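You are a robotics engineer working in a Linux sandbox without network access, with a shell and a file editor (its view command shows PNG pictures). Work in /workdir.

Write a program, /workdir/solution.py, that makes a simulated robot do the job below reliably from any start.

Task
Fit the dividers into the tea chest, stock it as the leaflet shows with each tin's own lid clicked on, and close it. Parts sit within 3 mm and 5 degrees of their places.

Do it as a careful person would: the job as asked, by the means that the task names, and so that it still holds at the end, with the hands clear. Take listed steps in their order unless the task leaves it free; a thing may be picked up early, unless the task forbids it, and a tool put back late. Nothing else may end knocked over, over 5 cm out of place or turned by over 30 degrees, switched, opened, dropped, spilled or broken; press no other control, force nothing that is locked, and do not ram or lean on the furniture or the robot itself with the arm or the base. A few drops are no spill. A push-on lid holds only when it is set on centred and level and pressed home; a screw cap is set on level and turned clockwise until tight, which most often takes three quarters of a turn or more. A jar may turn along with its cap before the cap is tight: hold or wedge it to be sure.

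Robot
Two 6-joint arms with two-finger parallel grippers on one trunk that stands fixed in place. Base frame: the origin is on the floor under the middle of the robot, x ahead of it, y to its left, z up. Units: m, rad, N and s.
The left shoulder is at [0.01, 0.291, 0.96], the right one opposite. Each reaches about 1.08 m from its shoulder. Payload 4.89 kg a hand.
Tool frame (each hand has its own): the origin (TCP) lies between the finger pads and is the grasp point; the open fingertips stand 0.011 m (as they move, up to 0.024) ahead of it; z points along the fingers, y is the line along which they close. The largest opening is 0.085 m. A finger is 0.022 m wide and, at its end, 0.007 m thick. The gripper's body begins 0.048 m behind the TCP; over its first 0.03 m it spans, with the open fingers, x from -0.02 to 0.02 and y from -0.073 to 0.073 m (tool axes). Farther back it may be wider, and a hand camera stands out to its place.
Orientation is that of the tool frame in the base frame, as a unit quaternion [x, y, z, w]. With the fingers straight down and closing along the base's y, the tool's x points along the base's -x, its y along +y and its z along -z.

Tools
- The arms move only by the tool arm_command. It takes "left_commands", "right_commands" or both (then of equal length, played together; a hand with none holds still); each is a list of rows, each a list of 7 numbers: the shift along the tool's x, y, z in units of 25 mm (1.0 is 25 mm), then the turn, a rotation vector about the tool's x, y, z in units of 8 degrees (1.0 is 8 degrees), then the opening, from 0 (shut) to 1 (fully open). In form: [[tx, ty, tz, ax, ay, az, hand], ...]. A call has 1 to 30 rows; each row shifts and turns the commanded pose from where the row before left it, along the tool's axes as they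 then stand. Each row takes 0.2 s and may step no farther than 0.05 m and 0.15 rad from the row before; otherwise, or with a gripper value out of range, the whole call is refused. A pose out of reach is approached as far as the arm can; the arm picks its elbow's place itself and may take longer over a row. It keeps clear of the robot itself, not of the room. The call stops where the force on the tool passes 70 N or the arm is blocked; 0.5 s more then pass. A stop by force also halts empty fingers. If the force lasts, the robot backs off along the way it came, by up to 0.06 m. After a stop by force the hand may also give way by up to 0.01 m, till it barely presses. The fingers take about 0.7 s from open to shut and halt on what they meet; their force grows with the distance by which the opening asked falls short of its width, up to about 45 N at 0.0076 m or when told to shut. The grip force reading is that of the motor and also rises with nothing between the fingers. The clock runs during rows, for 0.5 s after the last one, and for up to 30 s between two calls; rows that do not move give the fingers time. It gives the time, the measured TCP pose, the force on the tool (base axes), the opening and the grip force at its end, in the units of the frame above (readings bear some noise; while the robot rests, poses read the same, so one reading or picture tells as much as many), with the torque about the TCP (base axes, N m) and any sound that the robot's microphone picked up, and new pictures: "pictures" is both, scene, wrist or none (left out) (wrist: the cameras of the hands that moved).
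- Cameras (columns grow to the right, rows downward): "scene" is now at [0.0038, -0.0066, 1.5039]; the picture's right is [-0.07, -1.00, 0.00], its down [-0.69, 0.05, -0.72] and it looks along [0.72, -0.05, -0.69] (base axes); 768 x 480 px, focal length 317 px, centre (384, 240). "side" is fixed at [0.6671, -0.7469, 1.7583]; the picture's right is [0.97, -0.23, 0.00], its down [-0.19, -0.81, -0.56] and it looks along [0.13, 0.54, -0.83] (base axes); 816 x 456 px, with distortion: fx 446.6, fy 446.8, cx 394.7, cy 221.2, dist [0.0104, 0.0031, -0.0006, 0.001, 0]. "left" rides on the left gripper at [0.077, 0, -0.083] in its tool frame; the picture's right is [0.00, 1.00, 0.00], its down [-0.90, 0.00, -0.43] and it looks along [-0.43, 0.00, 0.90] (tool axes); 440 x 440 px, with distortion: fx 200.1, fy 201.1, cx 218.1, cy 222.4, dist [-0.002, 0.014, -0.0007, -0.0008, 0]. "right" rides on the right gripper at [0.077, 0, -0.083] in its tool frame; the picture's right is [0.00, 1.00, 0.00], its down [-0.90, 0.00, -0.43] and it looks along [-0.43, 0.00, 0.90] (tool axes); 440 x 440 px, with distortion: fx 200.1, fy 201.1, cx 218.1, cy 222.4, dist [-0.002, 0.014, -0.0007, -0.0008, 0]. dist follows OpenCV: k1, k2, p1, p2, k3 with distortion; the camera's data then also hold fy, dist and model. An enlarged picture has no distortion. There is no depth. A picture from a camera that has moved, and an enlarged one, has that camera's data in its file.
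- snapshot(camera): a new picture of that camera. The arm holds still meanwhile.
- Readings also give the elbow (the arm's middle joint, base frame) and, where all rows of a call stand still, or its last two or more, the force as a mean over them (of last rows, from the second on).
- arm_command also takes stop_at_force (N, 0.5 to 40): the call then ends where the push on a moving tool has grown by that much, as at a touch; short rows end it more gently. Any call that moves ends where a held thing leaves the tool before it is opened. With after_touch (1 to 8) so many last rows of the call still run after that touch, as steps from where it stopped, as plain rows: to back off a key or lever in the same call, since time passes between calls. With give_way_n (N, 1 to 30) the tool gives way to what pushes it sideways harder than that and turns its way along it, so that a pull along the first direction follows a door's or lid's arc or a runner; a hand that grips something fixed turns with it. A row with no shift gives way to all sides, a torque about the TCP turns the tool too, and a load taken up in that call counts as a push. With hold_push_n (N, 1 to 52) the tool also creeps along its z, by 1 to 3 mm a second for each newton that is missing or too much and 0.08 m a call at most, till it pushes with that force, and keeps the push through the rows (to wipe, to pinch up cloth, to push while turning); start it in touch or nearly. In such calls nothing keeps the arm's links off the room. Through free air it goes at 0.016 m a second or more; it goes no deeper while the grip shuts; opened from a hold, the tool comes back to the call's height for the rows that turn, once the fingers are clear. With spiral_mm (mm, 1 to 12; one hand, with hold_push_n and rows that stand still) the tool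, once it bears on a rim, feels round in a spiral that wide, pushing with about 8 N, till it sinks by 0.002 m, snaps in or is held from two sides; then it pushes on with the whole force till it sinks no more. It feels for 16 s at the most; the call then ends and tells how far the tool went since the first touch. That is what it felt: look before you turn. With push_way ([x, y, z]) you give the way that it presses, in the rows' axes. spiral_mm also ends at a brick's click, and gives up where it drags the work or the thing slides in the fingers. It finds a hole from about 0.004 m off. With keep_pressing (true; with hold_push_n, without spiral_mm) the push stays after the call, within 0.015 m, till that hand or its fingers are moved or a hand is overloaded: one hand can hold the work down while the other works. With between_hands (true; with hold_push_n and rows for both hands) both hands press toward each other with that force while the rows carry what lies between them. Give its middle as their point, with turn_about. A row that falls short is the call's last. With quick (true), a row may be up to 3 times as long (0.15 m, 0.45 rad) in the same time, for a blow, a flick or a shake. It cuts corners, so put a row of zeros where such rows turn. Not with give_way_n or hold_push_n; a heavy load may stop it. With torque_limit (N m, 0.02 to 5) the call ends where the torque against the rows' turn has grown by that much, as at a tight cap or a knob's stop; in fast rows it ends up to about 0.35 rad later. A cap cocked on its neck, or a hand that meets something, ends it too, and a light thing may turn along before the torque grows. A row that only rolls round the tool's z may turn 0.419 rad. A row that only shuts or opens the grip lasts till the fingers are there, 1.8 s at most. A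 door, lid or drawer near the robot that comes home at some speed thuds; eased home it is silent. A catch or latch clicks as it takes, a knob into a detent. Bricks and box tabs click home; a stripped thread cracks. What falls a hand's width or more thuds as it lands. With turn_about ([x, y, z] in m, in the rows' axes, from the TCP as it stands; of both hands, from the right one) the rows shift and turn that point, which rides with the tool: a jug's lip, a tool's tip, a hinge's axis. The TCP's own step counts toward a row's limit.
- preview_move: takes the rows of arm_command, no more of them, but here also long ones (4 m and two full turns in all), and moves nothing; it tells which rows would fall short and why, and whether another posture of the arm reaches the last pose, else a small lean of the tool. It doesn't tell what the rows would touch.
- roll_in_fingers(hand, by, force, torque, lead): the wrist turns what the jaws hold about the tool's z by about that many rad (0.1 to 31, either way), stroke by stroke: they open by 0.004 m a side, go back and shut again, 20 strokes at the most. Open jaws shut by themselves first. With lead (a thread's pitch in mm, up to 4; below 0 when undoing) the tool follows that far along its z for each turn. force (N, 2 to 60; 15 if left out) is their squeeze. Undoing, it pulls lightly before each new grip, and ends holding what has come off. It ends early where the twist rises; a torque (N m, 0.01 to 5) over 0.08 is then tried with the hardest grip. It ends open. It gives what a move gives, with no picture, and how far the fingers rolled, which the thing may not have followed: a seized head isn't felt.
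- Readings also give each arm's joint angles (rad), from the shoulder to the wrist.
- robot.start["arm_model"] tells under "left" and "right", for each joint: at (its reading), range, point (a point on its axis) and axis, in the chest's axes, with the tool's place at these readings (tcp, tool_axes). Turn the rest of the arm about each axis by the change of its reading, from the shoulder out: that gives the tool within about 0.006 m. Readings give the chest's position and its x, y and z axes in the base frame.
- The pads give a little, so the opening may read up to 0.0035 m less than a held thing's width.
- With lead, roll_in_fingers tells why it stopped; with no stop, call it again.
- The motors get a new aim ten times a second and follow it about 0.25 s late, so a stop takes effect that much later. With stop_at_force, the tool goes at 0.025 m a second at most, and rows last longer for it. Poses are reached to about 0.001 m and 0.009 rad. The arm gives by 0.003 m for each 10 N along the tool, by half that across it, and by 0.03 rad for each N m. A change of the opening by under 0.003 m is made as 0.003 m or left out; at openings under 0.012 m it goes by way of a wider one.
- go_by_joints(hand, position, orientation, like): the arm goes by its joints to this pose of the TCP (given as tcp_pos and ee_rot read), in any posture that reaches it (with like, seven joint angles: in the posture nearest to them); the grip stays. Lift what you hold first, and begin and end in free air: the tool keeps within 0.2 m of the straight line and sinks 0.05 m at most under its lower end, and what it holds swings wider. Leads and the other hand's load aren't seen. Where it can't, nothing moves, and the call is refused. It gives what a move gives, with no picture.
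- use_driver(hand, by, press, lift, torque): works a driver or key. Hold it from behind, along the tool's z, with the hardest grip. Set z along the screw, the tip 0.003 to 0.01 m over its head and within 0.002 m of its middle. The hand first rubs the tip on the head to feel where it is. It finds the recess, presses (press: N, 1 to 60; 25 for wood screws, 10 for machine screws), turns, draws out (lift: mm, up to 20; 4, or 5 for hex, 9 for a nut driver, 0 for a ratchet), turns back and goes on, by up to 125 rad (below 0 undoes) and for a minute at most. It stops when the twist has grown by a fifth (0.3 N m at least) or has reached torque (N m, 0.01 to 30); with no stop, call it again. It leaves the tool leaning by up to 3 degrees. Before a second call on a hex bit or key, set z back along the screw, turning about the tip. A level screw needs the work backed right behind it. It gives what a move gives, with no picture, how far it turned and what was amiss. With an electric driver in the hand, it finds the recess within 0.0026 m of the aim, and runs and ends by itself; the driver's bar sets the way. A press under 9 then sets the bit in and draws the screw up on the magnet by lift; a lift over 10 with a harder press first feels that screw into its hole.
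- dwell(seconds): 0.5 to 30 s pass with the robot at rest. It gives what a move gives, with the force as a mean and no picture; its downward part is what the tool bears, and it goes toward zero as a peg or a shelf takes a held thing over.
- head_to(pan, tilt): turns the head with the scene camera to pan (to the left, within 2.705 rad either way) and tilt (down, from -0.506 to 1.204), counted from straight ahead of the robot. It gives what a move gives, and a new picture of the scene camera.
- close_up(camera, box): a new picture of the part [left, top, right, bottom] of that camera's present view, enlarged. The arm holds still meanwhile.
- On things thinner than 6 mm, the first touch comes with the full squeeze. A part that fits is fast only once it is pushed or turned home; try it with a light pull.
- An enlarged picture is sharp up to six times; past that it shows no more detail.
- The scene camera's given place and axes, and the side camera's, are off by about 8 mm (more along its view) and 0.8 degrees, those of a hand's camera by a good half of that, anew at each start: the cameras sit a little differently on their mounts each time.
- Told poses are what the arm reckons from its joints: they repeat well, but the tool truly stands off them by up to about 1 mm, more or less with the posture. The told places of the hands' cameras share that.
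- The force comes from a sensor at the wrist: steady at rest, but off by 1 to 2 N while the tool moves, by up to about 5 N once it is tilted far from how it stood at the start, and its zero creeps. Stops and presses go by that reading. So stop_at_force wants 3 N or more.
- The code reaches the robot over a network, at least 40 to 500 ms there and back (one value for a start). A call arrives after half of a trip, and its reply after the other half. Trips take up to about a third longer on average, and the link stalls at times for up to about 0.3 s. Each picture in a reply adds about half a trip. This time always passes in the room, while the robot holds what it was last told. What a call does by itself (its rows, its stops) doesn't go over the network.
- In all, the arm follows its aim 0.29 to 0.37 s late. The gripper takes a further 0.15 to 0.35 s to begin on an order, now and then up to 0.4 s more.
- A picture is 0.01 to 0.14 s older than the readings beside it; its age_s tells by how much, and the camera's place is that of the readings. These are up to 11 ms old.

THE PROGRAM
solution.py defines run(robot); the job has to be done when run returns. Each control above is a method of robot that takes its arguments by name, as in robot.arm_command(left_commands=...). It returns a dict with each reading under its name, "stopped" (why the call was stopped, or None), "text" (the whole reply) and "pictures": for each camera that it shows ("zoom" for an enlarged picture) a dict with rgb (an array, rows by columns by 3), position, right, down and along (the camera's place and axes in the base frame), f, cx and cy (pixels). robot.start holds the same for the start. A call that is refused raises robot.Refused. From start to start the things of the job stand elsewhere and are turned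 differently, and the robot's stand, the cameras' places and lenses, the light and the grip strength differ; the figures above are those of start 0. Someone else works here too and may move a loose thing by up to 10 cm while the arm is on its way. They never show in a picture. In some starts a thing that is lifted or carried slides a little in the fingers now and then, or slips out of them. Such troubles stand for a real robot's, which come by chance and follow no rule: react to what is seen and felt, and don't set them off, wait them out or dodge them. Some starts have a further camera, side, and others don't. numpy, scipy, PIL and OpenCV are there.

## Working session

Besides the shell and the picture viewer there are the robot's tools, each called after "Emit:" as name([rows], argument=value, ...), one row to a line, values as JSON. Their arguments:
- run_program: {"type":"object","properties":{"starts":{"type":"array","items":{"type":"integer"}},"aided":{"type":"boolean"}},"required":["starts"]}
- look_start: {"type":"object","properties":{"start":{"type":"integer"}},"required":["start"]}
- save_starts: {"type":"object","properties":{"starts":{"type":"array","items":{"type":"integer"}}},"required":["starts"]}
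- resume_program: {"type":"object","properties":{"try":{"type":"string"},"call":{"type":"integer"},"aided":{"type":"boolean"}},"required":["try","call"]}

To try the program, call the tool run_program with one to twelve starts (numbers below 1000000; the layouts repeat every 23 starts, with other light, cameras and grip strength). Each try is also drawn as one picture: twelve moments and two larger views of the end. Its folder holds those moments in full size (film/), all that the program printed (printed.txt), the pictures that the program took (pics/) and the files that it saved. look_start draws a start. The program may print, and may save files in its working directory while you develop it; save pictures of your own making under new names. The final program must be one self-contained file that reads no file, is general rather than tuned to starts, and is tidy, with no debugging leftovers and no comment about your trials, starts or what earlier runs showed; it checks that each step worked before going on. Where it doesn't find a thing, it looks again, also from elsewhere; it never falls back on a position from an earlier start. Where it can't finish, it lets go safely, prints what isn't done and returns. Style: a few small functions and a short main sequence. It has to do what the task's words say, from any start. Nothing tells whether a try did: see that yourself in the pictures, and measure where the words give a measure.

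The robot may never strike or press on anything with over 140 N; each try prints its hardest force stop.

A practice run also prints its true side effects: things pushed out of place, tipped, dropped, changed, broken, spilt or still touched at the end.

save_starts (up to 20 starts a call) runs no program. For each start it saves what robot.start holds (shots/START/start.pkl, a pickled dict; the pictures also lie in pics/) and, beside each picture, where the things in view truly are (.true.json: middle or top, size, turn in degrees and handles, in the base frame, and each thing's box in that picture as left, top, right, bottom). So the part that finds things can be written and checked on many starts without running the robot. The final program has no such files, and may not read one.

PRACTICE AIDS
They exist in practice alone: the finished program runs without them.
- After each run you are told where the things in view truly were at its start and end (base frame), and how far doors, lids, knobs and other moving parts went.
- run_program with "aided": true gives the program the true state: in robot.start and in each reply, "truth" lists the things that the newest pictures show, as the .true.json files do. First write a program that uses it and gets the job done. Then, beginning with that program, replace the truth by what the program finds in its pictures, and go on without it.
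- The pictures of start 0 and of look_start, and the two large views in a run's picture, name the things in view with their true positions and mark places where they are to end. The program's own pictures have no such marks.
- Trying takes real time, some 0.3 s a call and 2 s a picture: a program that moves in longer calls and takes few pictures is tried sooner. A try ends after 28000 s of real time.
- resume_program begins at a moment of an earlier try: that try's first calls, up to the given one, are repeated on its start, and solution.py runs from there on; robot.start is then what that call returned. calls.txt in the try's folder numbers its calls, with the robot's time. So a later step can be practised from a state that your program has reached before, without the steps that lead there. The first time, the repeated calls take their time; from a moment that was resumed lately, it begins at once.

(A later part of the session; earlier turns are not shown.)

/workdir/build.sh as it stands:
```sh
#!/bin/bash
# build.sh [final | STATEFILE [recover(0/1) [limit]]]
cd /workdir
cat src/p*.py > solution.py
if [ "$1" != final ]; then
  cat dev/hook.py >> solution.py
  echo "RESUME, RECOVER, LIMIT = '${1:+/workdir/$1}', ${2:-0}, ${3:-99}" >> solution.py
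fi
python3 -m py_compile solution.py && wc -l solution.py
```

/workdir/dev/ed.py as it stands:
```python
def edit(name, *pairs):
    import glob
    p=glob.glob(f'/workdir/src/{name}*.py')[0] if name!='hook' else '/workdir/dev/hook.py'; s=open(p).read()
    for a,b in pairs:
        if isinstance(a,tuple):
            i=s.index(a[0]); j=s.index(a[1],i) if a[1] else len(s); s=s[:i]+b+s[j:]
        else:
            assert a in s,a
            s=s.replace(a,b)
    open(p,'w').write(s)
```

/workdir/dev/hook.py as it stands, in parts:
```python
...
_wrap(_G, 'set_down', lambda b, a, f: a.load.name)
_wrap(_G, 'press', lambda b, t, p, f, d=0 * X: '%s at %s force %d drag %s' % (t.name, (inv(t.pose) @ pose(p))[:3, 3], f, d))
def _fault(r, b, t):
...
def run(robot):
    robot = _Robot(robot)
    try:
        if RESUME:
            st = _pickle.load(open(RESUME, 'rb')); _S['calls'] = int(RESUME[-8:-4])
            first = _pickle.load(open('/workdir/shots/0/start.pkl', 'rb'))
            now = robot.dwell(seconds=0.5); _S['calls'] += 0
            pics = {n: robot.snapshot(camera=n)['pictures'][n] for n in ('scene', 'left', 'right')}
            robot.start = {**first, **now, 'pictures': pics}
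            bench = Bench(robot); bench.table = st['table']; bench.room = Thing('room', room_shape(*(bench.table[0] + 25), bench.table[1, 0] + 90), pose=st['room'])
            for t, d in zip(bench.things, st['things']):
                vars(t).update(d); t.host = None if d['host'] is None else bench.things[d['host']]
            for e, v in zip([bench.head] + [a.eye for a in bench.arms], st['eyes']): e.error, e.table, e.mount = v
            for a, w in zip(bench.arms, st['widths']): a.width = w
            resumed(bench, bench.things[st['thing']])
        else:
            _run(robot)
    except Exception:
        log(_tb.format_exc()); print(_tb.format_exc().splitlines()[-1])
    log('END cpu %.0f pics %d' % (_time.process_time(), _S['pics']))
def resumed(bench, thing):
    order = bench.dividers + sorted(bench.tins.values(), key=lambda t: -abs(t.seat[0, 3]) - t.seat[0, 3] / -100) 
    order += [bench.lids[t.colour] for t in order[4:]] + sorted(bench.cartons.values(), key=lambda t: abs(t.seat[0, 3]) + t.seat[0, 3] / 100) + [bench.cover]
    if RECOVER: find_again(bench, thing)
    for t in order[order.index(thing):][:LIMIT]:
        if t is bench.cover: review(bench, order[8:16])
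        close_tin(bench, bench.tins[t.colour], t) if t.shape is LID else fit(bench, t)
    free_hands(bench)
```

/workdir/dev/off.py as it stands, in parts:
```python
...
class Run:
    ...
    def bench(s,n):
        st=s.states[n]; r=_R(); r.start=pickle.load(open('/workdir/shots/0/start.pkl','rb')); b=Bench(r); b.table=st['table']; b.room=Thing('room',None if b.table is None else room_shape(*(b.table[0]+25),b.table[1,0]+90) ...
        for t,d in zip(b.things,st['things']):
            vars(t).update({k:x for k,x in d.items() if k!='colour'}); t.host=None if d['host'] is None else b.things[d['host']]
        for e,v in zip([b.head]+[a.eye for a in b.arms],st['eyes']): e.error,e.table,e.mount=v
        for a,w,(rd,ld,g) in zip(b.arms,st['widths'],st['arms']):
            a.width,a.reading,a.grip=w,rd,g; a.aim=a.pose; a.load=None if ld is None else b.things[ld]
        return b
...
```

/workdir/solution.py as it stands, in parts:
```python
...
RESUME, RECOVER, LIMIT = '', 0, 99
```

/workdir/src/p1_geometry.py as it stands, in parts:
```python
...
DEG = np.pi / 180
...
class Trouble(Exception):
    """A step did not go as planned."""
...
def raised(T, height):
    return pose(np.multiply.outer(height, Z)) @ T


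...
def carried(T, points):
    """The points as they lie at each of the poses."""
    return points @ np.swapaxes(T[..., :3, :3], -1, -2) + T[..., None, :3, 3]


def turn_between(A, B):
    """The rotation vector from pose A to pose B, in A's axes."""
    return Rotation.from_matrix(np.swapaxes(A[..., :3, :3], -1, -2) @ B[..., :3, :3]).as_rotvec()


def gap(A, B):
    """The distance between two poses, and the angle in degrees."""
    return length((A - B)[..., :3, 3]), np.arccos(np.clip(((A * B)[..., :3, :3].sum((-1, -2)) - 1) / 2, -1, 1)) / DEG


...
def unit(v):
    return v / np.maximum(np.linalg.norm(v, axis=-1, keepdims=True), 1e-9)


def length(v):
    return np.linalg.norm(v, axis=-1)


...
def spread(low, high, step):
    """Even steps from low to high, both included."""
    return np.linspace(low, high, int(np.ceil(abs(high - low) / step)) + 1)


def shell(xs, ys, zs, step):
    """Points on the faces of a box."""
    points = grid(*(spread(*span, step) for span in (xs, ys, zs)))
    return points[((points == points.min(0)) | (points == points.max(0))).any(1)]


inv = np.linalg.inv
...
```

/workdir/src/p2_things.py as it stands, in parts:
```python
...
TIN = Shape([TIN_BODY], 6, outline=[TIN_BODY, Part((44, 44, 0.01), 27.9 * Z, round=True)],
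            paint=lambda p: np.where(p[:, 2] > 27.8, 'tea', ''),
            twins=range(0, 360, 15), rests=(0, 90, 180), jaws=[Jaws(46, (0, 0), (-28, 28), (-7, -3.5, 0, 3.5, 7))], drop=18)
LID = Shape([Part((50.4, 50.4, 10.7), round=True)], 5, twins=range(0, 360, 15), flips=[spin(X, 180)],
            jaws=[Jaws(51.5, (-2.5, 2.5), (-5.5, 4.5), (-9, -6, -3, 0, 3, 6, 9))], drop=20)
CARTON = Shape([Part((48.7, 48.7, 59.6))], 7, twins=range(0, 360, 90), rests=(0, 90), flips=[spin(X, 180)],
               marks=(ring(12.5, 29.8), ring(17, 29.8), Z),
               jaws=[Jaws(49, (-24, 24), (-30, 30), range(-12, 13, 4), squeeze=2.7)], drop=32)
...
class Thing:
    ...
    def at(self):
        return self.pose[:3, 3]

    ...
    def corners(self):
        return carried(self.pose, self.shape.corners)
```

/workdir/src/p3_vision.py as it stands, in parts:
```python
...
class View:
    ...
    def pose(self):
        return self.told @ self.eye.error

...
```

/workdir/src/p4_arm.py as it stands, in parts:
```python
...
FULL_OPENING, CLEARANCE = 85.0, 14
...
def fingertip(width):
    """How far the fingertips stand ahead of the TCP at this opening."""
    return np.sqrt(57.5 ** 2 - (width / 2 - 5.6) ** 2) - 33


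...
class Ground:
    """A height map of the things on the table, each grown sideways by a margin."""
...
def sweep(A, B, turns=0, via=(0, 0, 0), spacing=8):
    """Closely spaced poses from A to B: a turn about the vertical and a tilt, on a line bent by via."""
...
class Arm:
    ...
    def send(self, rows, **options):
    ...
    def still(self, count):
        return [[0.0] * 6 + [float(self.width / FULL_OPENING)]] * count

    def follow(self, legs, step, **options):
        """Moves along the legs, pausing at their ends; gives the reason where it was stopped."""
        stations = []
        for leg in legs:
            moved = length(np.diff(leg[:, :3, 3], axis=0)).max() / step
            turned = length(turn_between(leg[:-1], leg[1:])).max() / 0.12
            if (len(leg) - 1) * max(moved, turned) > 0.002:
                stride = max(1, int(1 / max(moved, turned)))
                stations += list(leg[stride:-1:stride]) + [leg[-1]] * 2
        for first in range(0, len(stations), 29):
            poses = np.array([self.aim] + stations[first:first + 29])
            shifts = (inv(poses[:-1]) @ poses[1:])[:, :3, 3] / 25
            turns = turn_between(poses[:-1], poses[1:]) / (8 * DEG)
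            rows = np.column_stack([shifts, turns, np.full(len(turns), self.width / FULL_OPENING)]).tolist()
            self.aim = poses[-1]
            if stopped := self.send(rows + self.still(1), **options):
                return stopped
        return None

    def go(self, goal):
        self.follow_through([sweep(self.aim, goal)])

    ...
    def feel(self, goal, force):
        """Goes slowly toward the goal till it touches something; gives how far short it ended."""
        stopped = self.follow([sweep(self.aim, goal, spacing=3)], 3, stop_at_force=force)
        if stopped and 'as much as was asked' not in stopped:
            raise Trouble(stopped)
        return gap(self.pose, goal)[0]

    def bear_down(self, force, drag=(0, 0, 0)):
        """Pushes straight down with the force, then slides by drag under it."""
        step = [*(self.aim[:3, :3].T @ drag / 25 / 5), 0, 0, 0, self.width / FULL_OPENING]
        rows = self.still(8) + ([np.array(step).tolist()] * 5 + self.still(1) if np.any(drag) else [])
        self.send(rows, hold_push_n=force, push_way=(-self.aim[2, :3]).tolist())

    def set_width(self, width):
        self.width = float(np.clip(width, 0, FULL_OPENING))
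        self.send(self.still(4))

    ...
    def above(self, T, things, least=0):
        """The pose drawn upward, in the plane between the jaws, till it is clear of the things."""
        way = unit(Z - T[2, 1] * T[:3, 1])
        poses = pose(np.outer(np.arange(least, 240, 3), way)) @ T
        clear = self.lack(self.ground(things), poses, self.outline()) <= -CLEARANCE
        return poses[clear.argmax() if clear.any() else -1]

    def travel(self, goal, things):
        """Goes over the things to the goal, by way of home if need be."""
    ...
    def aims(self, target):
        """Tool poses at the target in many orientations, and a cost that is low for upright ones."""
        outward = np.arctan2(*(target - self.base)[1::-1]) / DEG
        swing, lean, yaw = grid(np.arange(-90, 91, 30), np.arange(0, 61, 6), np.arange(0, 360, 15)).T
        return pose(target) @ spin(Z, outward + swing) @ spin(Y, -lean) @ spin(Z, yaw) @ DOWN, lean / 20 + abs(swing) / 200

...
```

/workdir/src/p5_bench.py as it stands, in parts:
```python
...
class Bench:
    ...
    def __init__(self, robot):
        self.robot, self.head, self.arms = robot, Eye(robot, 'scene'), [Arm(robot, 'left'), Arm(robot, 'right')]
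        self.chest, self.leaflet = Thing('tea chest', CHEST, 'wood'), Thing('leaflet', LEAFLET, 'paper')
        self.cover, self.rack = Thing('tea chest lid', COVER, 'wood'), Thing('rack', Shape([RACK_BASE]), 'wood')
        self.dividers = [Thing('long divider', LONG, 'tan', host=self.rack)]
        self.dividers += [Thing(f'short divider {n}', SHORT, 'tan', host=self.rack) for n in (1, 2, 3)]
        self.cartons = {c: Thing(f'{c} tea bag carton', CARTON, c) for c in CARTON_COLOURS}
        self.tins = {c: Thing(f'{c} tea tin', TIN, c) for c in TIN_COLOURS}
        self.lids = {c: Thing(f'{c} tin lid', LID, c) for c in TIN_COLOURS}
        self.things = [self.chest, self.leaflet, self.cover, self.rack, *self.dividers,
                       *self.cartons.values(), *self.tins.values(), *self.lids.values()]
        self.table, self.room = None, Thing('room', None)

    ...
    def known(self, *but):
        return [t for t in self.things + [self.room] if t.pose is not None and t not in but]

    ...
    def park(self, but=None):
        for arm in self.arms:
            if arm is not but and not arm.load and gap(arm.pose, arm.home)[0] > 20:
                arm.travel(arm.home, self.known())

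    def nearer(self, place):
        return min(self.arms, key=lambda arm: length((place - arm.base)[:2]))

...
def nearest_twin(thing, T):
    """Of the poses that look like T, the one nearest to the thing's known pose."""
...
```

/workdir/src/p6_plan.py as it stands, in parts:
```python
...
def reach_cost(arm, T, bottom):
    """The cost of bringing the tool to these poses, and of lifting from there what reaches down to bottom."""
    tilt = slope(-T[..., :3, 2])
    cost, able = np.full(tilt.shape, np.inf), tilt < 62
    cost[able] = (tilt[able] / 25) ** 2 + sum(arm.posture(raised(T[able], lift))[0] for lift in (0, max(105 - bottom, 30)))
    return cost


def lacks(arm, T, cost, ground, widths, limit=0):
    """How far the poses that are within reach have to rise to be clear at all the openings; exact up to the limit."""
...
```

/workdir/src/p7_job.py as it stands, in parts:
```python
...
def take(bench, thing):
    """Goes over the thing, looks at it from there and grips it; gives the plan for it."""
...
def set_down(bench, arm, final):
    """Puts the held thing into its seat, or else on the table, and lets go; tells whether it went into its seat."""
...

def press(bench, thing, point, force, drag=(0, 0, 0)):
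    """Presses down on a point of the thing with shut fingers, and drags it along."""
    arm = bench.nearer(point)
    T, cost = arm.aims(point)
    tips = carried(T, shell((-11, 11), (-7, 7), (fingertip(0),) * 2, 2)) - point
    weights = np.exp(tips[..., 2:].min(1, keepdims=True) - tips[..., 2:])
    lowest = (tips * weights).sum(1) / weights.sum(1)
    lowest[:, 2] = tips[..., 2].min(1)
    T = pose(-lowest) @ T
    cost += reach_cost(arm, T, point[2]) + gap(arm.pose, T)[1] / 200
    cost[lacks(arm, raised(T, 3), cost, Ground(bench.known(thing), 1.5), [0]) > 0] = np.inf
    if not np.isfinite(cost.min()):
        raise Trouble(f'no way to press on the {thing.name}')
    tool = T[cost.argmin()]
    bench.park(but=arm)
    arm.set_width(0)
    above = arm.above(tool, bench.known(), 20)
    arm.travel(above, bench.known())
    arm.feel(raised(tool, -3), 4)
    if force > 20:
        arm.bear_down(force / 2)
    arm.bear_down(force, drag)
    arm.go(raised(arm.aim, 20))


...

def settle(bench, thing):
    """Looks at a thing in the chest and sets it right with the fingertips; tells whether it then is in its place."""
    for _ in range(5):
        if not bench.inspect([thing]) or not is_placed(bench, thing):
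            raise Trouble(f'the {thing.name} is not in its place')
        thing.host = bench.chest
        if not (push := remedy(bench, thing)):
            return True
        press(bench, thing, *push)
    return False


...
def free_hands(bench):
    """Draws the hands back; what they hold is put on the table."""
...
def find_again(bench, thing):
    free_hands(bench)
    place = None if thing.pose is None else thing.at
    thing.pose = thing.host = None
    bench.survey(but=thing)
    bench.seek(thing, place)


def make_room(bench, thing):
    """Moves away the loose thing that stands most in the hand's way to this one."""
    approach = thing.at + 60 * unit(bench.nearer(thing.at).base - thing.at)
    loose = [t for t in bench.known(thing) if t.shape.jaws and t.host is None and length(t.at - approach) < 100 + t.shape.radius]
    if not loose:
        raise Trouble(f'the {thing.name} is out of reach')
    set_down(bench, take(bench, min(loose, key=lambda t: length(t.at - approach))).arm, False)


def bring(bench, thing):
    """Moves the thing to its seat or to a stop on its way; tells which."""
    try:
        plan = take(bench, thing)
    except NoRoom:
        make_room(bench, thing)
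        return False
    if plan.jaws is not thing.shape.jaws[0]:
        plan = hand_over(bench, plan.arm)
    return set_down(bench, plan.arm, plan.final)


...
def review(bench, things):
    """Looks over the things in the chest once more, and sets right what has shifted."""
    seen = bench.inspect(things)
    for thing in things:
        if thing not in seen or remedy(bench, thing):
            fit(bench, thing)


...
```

View /tmp/a.png

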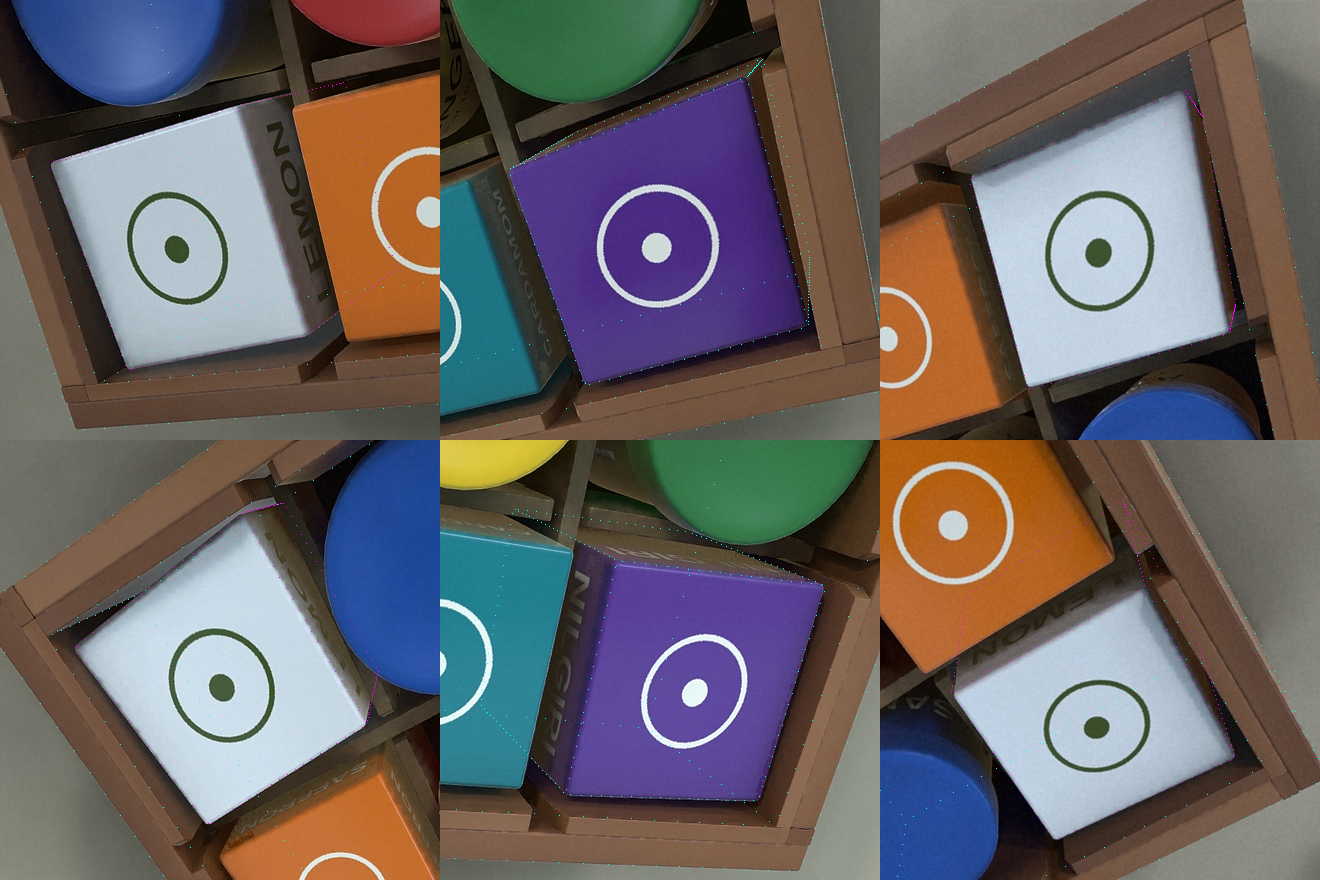

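```bash
cd /workdir; for f in runs/017*/log.txt; do awk -v f=$f '/fit .*carton/ {p=1} /fit tea chest lid/{p=0} p&&/onward/ {o=$0} p&&/feel ->/{fe=$0} p&&/take ->/{tk=$0} p&&/grip change/{g=$0} p&&/remedy ->/ && o!="" {sub(/.*onward -> tool \[[-0-9. ]+/,"",o); sub(/.*remedy ->/,""); sub(/TRUE.*/,""); sub(/.*grip change/,"",g); sub(/.*take ->/,"",tk); print substr(f,15,2), o, g, tk, $0; o=""}' $f; done | sed -E 's/ +/ /g; s/tea bag carton//; s/final True//; s/yaw 180.0 tilt 180.0//' | cut -c1-200
```

```text
26 yaw -6.7 tilt 0.4] drop 0.9  [-0.5 1.2 0.7] turn -0.4 slid 1.7 opening 48.8 force 5.2 grip [-0.8 0.0 35.0 ] orange  off [-0.8 2.3 0. ] proud 0.5 turn 1.3 PUSH 
26 yaw -6.7 tilt 0.2] drop 13.1  [-0.5 1.1 0.7] turn 0.2 slid 1.5 opening 48.3 force 6.5 grip [-0.3 0.0 39.2 ] teal  off [-0.3 0.4 -0.1] proud 0.1 turn 0.5 ok 
26 yaw -6.7 tilt 0.4] drop 15.4  [-0.8 1.1 0.8] turn 0.4 slid 1.8 opening 48.8 force 7.9 grip [0.2 0.0 42.2 ] white  off [-0.1 0.1 -0.1] proud -0.0 turn 4.5 ok 
26 yaw -6.7 tilt 0.2] drop 15.1  [-0.7 0.8 0.6] turn 0.2 slid 1.3 opening 48.3 force 7.4 grip [0.2 0.0 42.7 ] purple  off [ 0.1 0.2 -0. ] proud 0.2 turn 1.5 ok 
34 yaw -62.0 tilt 0.7] drop 0.3  [-1.2 -1.2 0.6] turn 0.7 slid 2.2 opening 48.3 force 6.4 grip [0.2 0.0 35.5 ] orange  off [ 0.2 1. -0.4] proud 0.2 turn 1.4 ok 
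34 yaw 118.1 tilt 0.0] drop 6.7  [-0. 0.1 -0.4] turn -0.0 slid 0.4 opening 48.6 force 6.5 grip [0.2 0.0 39.0 ] teal  off [-0.4 0.7 -0.2] proud -0.1 turn 1.3 ok 
34 yaw 28.1 tilt 9.9] drop 16.1  [ 0.1 -0.1 0. ] turn -0.1 slid 0.2 opening 48.3 force 7.7 grip [3.2 0.0 43.9 yaw 180.0 tilt 170.0] white  off [ 1.8 -0.1 0.1] proud 1.1 turn 2.3 ok 
34 yaw -62.0 tilt 0.9] drop 15.3  [-1.3 -1.6 0.7] turn 0.9 slid 2.6 opening 48.3 force 8.2 grip [-0.6 0.0 42.6 ] purple  off [1. 0.7 0. ] proud 0.4 turn 1.3 ok 
37 yaw 3.2 tilt 0.9] drop 3.2  [-0.7 -1.3 0.9] turn 0.9 slid 2.2 opening 48.8 force 7.3 grip [-0.2 0.0 32.3 ] orange  off [-0.4 0.9 0.4] proud 1.1 turn 2.0 ok 
37 yaw 3.2 tilt 1.0] drop 13.3  [-0.2 -1.5 1.1] turn 1.0 slid 2.4 opening 48.3 force 8.2 grip [-0.2 0.0 39.1 ] teal  off [ 0.1 -1.4 0. ] proud 0.4 turn 1.0 ok 
37 yaw 3.1 tilt 1.1] drop 14.9  [-0.3 -1.4 0.8] turn 1.1 slid 2.2 opening 48.3 force 8.1 grip [-0.1 0.0 42.9 ] white  off [0.6 0.9 0. ] proud 0.7 turn 3.1 ok 
37 yaw 3.2 tilt 10.8] drop 15.1  [-0.9 -1.6 0.5] turn 0.8 slid 2.3 opening 48.3 force 9.7 grip [4.2 0.0 44.6 yaw 180.0 tilt 170.0] purple  off [-0.7 0. -0.2] proud 0.4 turn 2.8 ok 
42 yaw -71.7 tilt 0.6] drop 4.6  [ 0.6 0.2 -0. ] turn 0.6 slid 0.9 opening 48.8 force 5.1 grip [0.7 0.0 31.7 ] orange  off [-1.1 -1.9 0.1] proud 0.2 turn 0.4 PUSH 
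42 yaw -71.6 tilt 9.5] drop 11.5  [-0. 0.5 0.6] turn -0.5 slid 1.0 opening 48.8 force 5.6 grip [3.6 0.0 42.0 yaw 180.0 tilt 170.0] teal  off [ 0.4 2.2 -0.5] proud -0.3 turn 0.7 PUSH 
42 yaw -71.7 tilt 1.0] drop 15.8  [-0. 0.3 0.1] turn 1.0 slid 0.8 opening 48.8 force 5.9 grip [1.0 0.0 42.6 ] white  off [ 0.1 -2.4 -0.1] proud 0.5 turn 1.0 PUSH 
42 yaw 18.2 tilt 30.8] drop 17.3  [0.1 1.5 0.2] turn 0.8 slid 1.9 opening 48.8 force 5.7 grip [16.6 0.0 40.6 yaw 180.0 tilt 150.0] purple  off [-0.1 0.2 -0.2] proud 0.3 turn 1.0 ok 
46 yaw 79.9 tilt 0.2] drop 1.5  [-1.4 0.8 0.4] turn 0.2 slid 1.8 opening 48.8 force 6.1 grip [0.2 0.0 34.7 ] orange  off [ 0. -0. 0.7] proud 1.4 turn 1.3 ok 
46 yaw 79.9 tilt 0.9] drop 9.8  [-1.8 0.9 0.8] turn 0.9 slid 2.6 opening 48.5 force 6.9 grip [0.7 0.0 43.0 ] teal  off [1.3 0.9 0.3] proud 0.6 turn 1.0 ok 
46 yaw -10.0 tilt 0.7] drop 14.9  [0.3 1.1 0.5] turn 0.7 slid 1.6 opening 48.5 force 7.3 grip [0.4 0.0 43.1 ] white  off [2. 0.5 0.5] proud 0.8 turn 1.3 ok 
46 yaw -10.2 tilt 19.8] drop 16.0  [0.3 0.9 0.7] turn -0.2 slid 1.3 opening 48.5 force 7.0 grip [13.0 0.0 42.1 yaw 180.0 tilt 160.0] purple  off [-0.4 0.8 0.3] proud 0.6 turn 0.6 ok 
```

```bash
cd /workdir; cat > /tmp/e.py <<'E'
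exec(open('/workdir/dev/ed.py').read())
edit('p4',(('''    def follow(self, legs''','''        stations = []'''),'''    def rows(self, poses):
        """The rows that lead from the aim through the poses."""
        poses = np.array([self.aim, *poses])
        shifts, turns = (inv(poses[:-1]) @ poses[1:])[:, :3, 3] / 25, turn_between(poses[:-1], poses[1:]) / (8 * DEG)
        return np.column_stack([shifts, turns, np.full(len(turns), self.width / FULL_OPENING)]).tolist()

    def follow(self, legs, step, **options):
        """Moves along the legs, pausing at their ends; gives the reason where it was stopped."""
'''),
(('''            poses = np.array([self.aim] + stations[first''','''            if stopped := self.send(rows + self.still(1)'''),'''            some = stations[first:first + 29]
            rows, self.aim = self.rows(some), some[-1]
'''),
(('''    def bear_down(''','''    def set_width('''),'''    def bear_down(self, force, motion=None):
        """Pushes straight down with the force, then makes the motion under it."""
        rows = self.still(8)
        if motion is not None:
            path = sweep(self.aim, motion @ self.aim, spacing=0.5)
            rows += self.rows(path[np.linspace(0, len(path) - 1, 11).astype(int)][1:]) + self.still(1)
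        self.send(rows, hold_push_n=force, push_way=(-self.aim[2, :3]).tolist())

'''))
edit('p7',(('''def press(''','''def settle('''),'''def press(bench, thing, point, force, motion=None):
    """Presses down on a point of the thing with the fingertips, and moves it along; to turn it, they are spread."""
    arm, width = bench.nearer(point), 0 if motion is None or gap(motion, pose())[1] < 1 else 28
    T, cost = arm.aims(point)
    tips = carried(T, shell((-11, 11), (-7 - width / 2, 7 + width / 2), (fingertip(width),) * 2, 2)) - point
    weights = np.exp(tips[..., 2:].min(1, keepdims=True) - tips[..., 2:])
    lowest = (tips * weights).sum(1) / weights.sum(1)
    lowest[:, 2] = tips[..., 2].min(1)
    T = pose(-lowest) @ T
    cost += reach_cost(arm, T, point[2]) + gap(arm.pose, T)[1] / 200 + 10 * width * abs(T[:, 2, 1])
    cost[lacks(arm, raised(T, 3), cost, Ground(bench.known(thing), 1.5), [width]) > 0] = np.inf
    if not np.isfinite(cost.min()):
        raise Trouble(f'no way to press on the {thing.name}')
    tool = T[cost.argmin()]
    bench.park(but=arm)
    arm.set_width(width)
    arm.travel(arm.above(tool, bench.known(), 20), bench.known())
    arm.feel(raised(tool, -3), 4)
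    if force > 20:
        arm.bear_down(force / 2)
    arm.bear_down(force, motion)
    arm.go(raised(arm.aim, 20))


def remedy(bench, thing):
    """The point, the force and the motion with which to press a thing into its exact place; None where it is there."""
    seat, top = nearest_twin(thing, bench.chest.pose @ thing.seat), thing.shape.top
    actual, wanted = carried(thing.pose, top), carried(seat, top)
    middle, miss, proud = actual.mean(0), (wanted - actual).mean(0) * (1, 1, 0), (actual - wanted)[:, 2]
    high = carried(thing.pose, top - np.clip(top, -18, 18) * (1, 1, 0))[proud.argmax()]
    turn = turn_between(thing.pose, seat) * Z
    if proud.max() > 2.2:
        if thing in bench.dividers:
            return high, 20, None
        return high, 5, pose(4 * unit((high - middle) * (1, 1, 0)) if thing.shape is LID else miss)
    if thing.shape is CARTON and length(turn) > 3.3 * DEG:
        return middle, 5, pose(middle + miss, turn) @ pose(-middle)
    if length(miss) > 2.1 and thing.shape is not TIN:
        return middle - 8 * unit(miss), 5, pose(miss)
    return None


'''),
(('''def make_room(''','''def bring('''),'''def make_room(bench, thing):
    """Moves away the loose thing that stands most in the hand's way to this one; with none, draws this one nearer."""
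    inward = bench.nearer(thing.at).base - thing.at
    approach, top = thing.at + 60 * unit(inward), thing.corners[:, 2].max()
    loose = [t for t in bench.known(thing) if t.shape.jaws and t.host is None and length(t.at - approach) < 100 + t.shape.radius]
    if loose:
        set_down(bench, take(bench, min(loose, key=lambda t: length(t.at - approach))).arm, False)
    elif top < 40:
        motion = pose(45 * unit(inward * (1, 1, 0)))
        press(bench, thing, np.r_[thing.at[:2], top], 5, motion)
        thing.pose = motion @ thing.pose
    else:
        raise Trouble(f'the {thing.name} is out of reach')


'''))
edit('hook',("lambda b, t, p, f, d=0 * X: '%s at %s force %d drag %s' % (t.name, (inv(t.pose) @ pose(p))[:3, 3], f, d))","lambda b, t, p, f, d=None: '%s at %s force %d drag %s' % (t.name, (inv(t.pose) @ pose(p))[:3, 3], f, d is not None and (carried(d, p[None])[0] - p, round(gap(d, pose())[1], 1))))"),
("vars(t).update(d); t.host","vars(t).update({k: x for k, x in d.items() if k != 'colour'}); t.host"),
("    if RECOVER: find_again(bench, thing)\n","    if RECOVER == 1: find_again(bench, thing)\n    if RECOVER == 2: return review(bench, [t for t in order[8:16] if t.host is bench.chest]), free_hands(bench)\n"))
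E
python3 /tmp/e.py; grep -nE ' fit ' runs/017_start26/log.txt | tail -5; ls runs/017_start26/state_05*; sed -n '510,520p' runs/017_start26/calls.txt
```

```text
439: 440 1116.8  fit teal tea bag carton cpu 210 pics 186
459: 461 1164.5  fit white tea bag carton cpu 214 pics 194
479: 482 1211.6  fit purple tea bag carton cpu 217 pics 202
529: 524 1303.0    fit blue tin lid cpu 223 pics 218
548: 541 1334.2  fit tea chest lid cpu 224 pics 226
runs/017_start26/state_0524.pkl
runs/017_start26/state_0541.pkl
510 1284.1 s arm_command
511 1285.9 s arm_command
512 1287.5 s arm_command
513 1289.9 s arm_command
514 1290.3 s close_up
515 1290.9 s close_up
516 1294.1 s arm_command
517 1294.5 s close_up
518 1295.1 s close_up
519 1298.8 s arm_command
520 1299.2 s close_up
```

```bash
cd /workdir; ./build.sh runs/017_start26/state_0524.pkl 2
```

```text
1802 solution.py
```

Emit:
resume_program(try="017_start26", call=524, aided=true)

```text
start 26: the program ran to its end; ended at 1393 s after 47 calls; force stops 0; side effects: none; picture: runs/018_start26/film.png
truly, at the start (base frame, m): tea chest middle [0.741, 0.222, 0.777], turned 82.0 degrees; long divider middle [0.775, 0.537, 0.768], turned -90.0 degrees; short divider middle [0.673, 0.538, 0.768], turned -90.0 degrees; short divider middle [0.707, 0.537, 0.768], turned -90.0 degrees; short divider middle [0.741, 0.537, 0.768], turned -90.0 degrees; red tea tin middle [0.678, -0.019, 0.768], turned 33.0 degrees; green tea tin middle [0.9, -0.154, 0.768], turned -1.0 degrees; blue tea tin middle [0.659, -0.3, 0.768], turned 145.0 degrees; yellow tea tin middle [0.797, -0.213, 0.768], turned 102.0 degrees; teal tea bag carton middle [0.85, 0.027, 0.77], turned 169.0 degrees; white tea bag carton middle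 [0.609, -0.119, 0.77], turned 100.0 degrees; purple tea bag carton middle [0.819, -0.339, 0.77], turned 55.0 degrees; orange tea bag carton middle [0.767, -0.087, 0.77], turned 82.0 degrees; tea chest lid middle [0.983, 0.546, 0.757], turned 17.0 degrees; red tin lid middle [0.992, -0.265, 0.745], turned 76.0 degrees; green tin lid middle [0.891, 0.241, 0.745], turned 17.0 degrees
truly, at the end (base frame, m): tea chest middle [0.742, 0.222, 0.777], turned 83.0 degrees; long divider middle [0.742, 0.222, 0.77], turned -97.0 degrees; short divider middle [0.741, 0.222, 0.77], turned -7.0 degrees; short divider middle [0.75, 0.28, 0.77], turned -7.0 degrees; short divider middle [0.735, 0.165, 0.77], turned -7.0 degrees; red tea tin middle [0.712, 0.198, 0.776], turned 48.0 degrees; green tea tin middle [0.727, 0.312, 0.776], turned 166.0 degrees; blue tea tin middle [0.703, 0.14, 0.776], turned -174.0 degrees; yellow tea tin middle [0.718, 0.253, 0.776], turned 140.0 degrees; teal tea bag carton middle [0.774, 0.247, 0.778], turned 172.0 degrees; white tea bag carton middle [0.759, 0.133, 0.778], turned 85.0 degrees; purple tea bag carton middle [0.782, 0.305, 0.778], turned 84.0 degrees; orange tea bag carton middle [0.767, 0.19, 0.778], turned 84.0 degrees; tea chest lid middle [0.983, 0.546, 0.757], turned 17.0 degrees; red tin lid middle [0.712, 0.198, 0.802], turned 95.0 degrees; green tin lid middle [0.727, 0.312, 0.802], turned -36.0 degrees
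```

```bash
cd /workdir; dev/lg 018_start26 0 999 'tea chest \[|see \[' | head -50
```

```text
528 review 
534 remedy -> blue tin lid off [ 0.6 -2.4 -0.2] proud 0.3 turn 2.7 PUSH 
534 fit blue tin lid cpu 3 pics 7
540 remedy -> blue tin lid off [ 0.2 -2.3 -0.9] proud -0.3 turn 3.5 PUSH 
540 press blue tin lid at [ 6.4 -4.8 5.4] force 5 drag (array([-2.3, 0.1, 0. ]), np.float64(0.0))
543 STOP r9 touchn [-0.3, -0.2, 1.0] [-1.0, 0.5, -0.1]
543 feel -> short 3.3 err [0.1 0. 3.3] 0.40 F [-0.3, -0.2, 1.0] twist -0.00
551 remedy -> blue tin lid off [-0.1 -0.9 -0.9] proud -0.4 turn 2.7 ok 
551 remedy -> green tin lid off [ 0.3 -1.9 -0.6] proud -0.0 turn 1.8 ok TRUE [ 1.2 -3. -0.5] t0
551 remedy -> red tin lid off [ 0.5 -1.3 -0.6] proud -0.0 turn 5.2 ok TRUE [ 1.3 -0.4 -0.5] t0
551 remedy -> yellow tin lid off [-1.6 -0.5 -0.6] proud -0.2 turn 4.5 ok 
551 remedy -> orange carton off [0.4 0.1 0.2] proud 0.9 turn 1.7 ok TRUE [ 0.1 0.4 -0. ] t0
551 remedy -> teal carton off [-0. 0.7 0.5] proud 0.8 turn 0.6 ok TRUE [-0.4 0.1 -0. ] t0
551 remedy -> white carton off [-0.1 0.1 0.2] proud 0.6 turn 4.6 PUSH TRUE [-0.4 1.6 -0. ] t0
551 fit white carton cpu 4 pics 15
557 remedy -> white carton off [-0.6 0.1 0.2] proud 0.7 turn 4.7 PUSH TRUE [-0.4 1.6 -0. ] t0
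557 press white carton at [ 0. 0. 29.8] force 5 drag (array([0.1, 0.6, 0. ]), np.float64(4.6))
560 STOP r11 touch [-0.4, -0.7, 1.0] [-0.5, 0.4, 0.1]
560 feel -> short 3.1 err [-0.4 -0.2 3.1] 0.18 F [-0.4, -0.7, 1.0] twist -0.12
568 remedy -> white carton off [0.1 0.2 0. ] proud 0.5 turn 2.7 ok TRUE [ 0.6 1.8 -0. ] t0
568 remedy -> purple carton off [0.2 0.5 0.3] proud 0.6 turn 1.6 ok TRUE [ 0.1 -1.1 -0. ] t0
568 free_hands 
571 END cpu 6 pics 23
```

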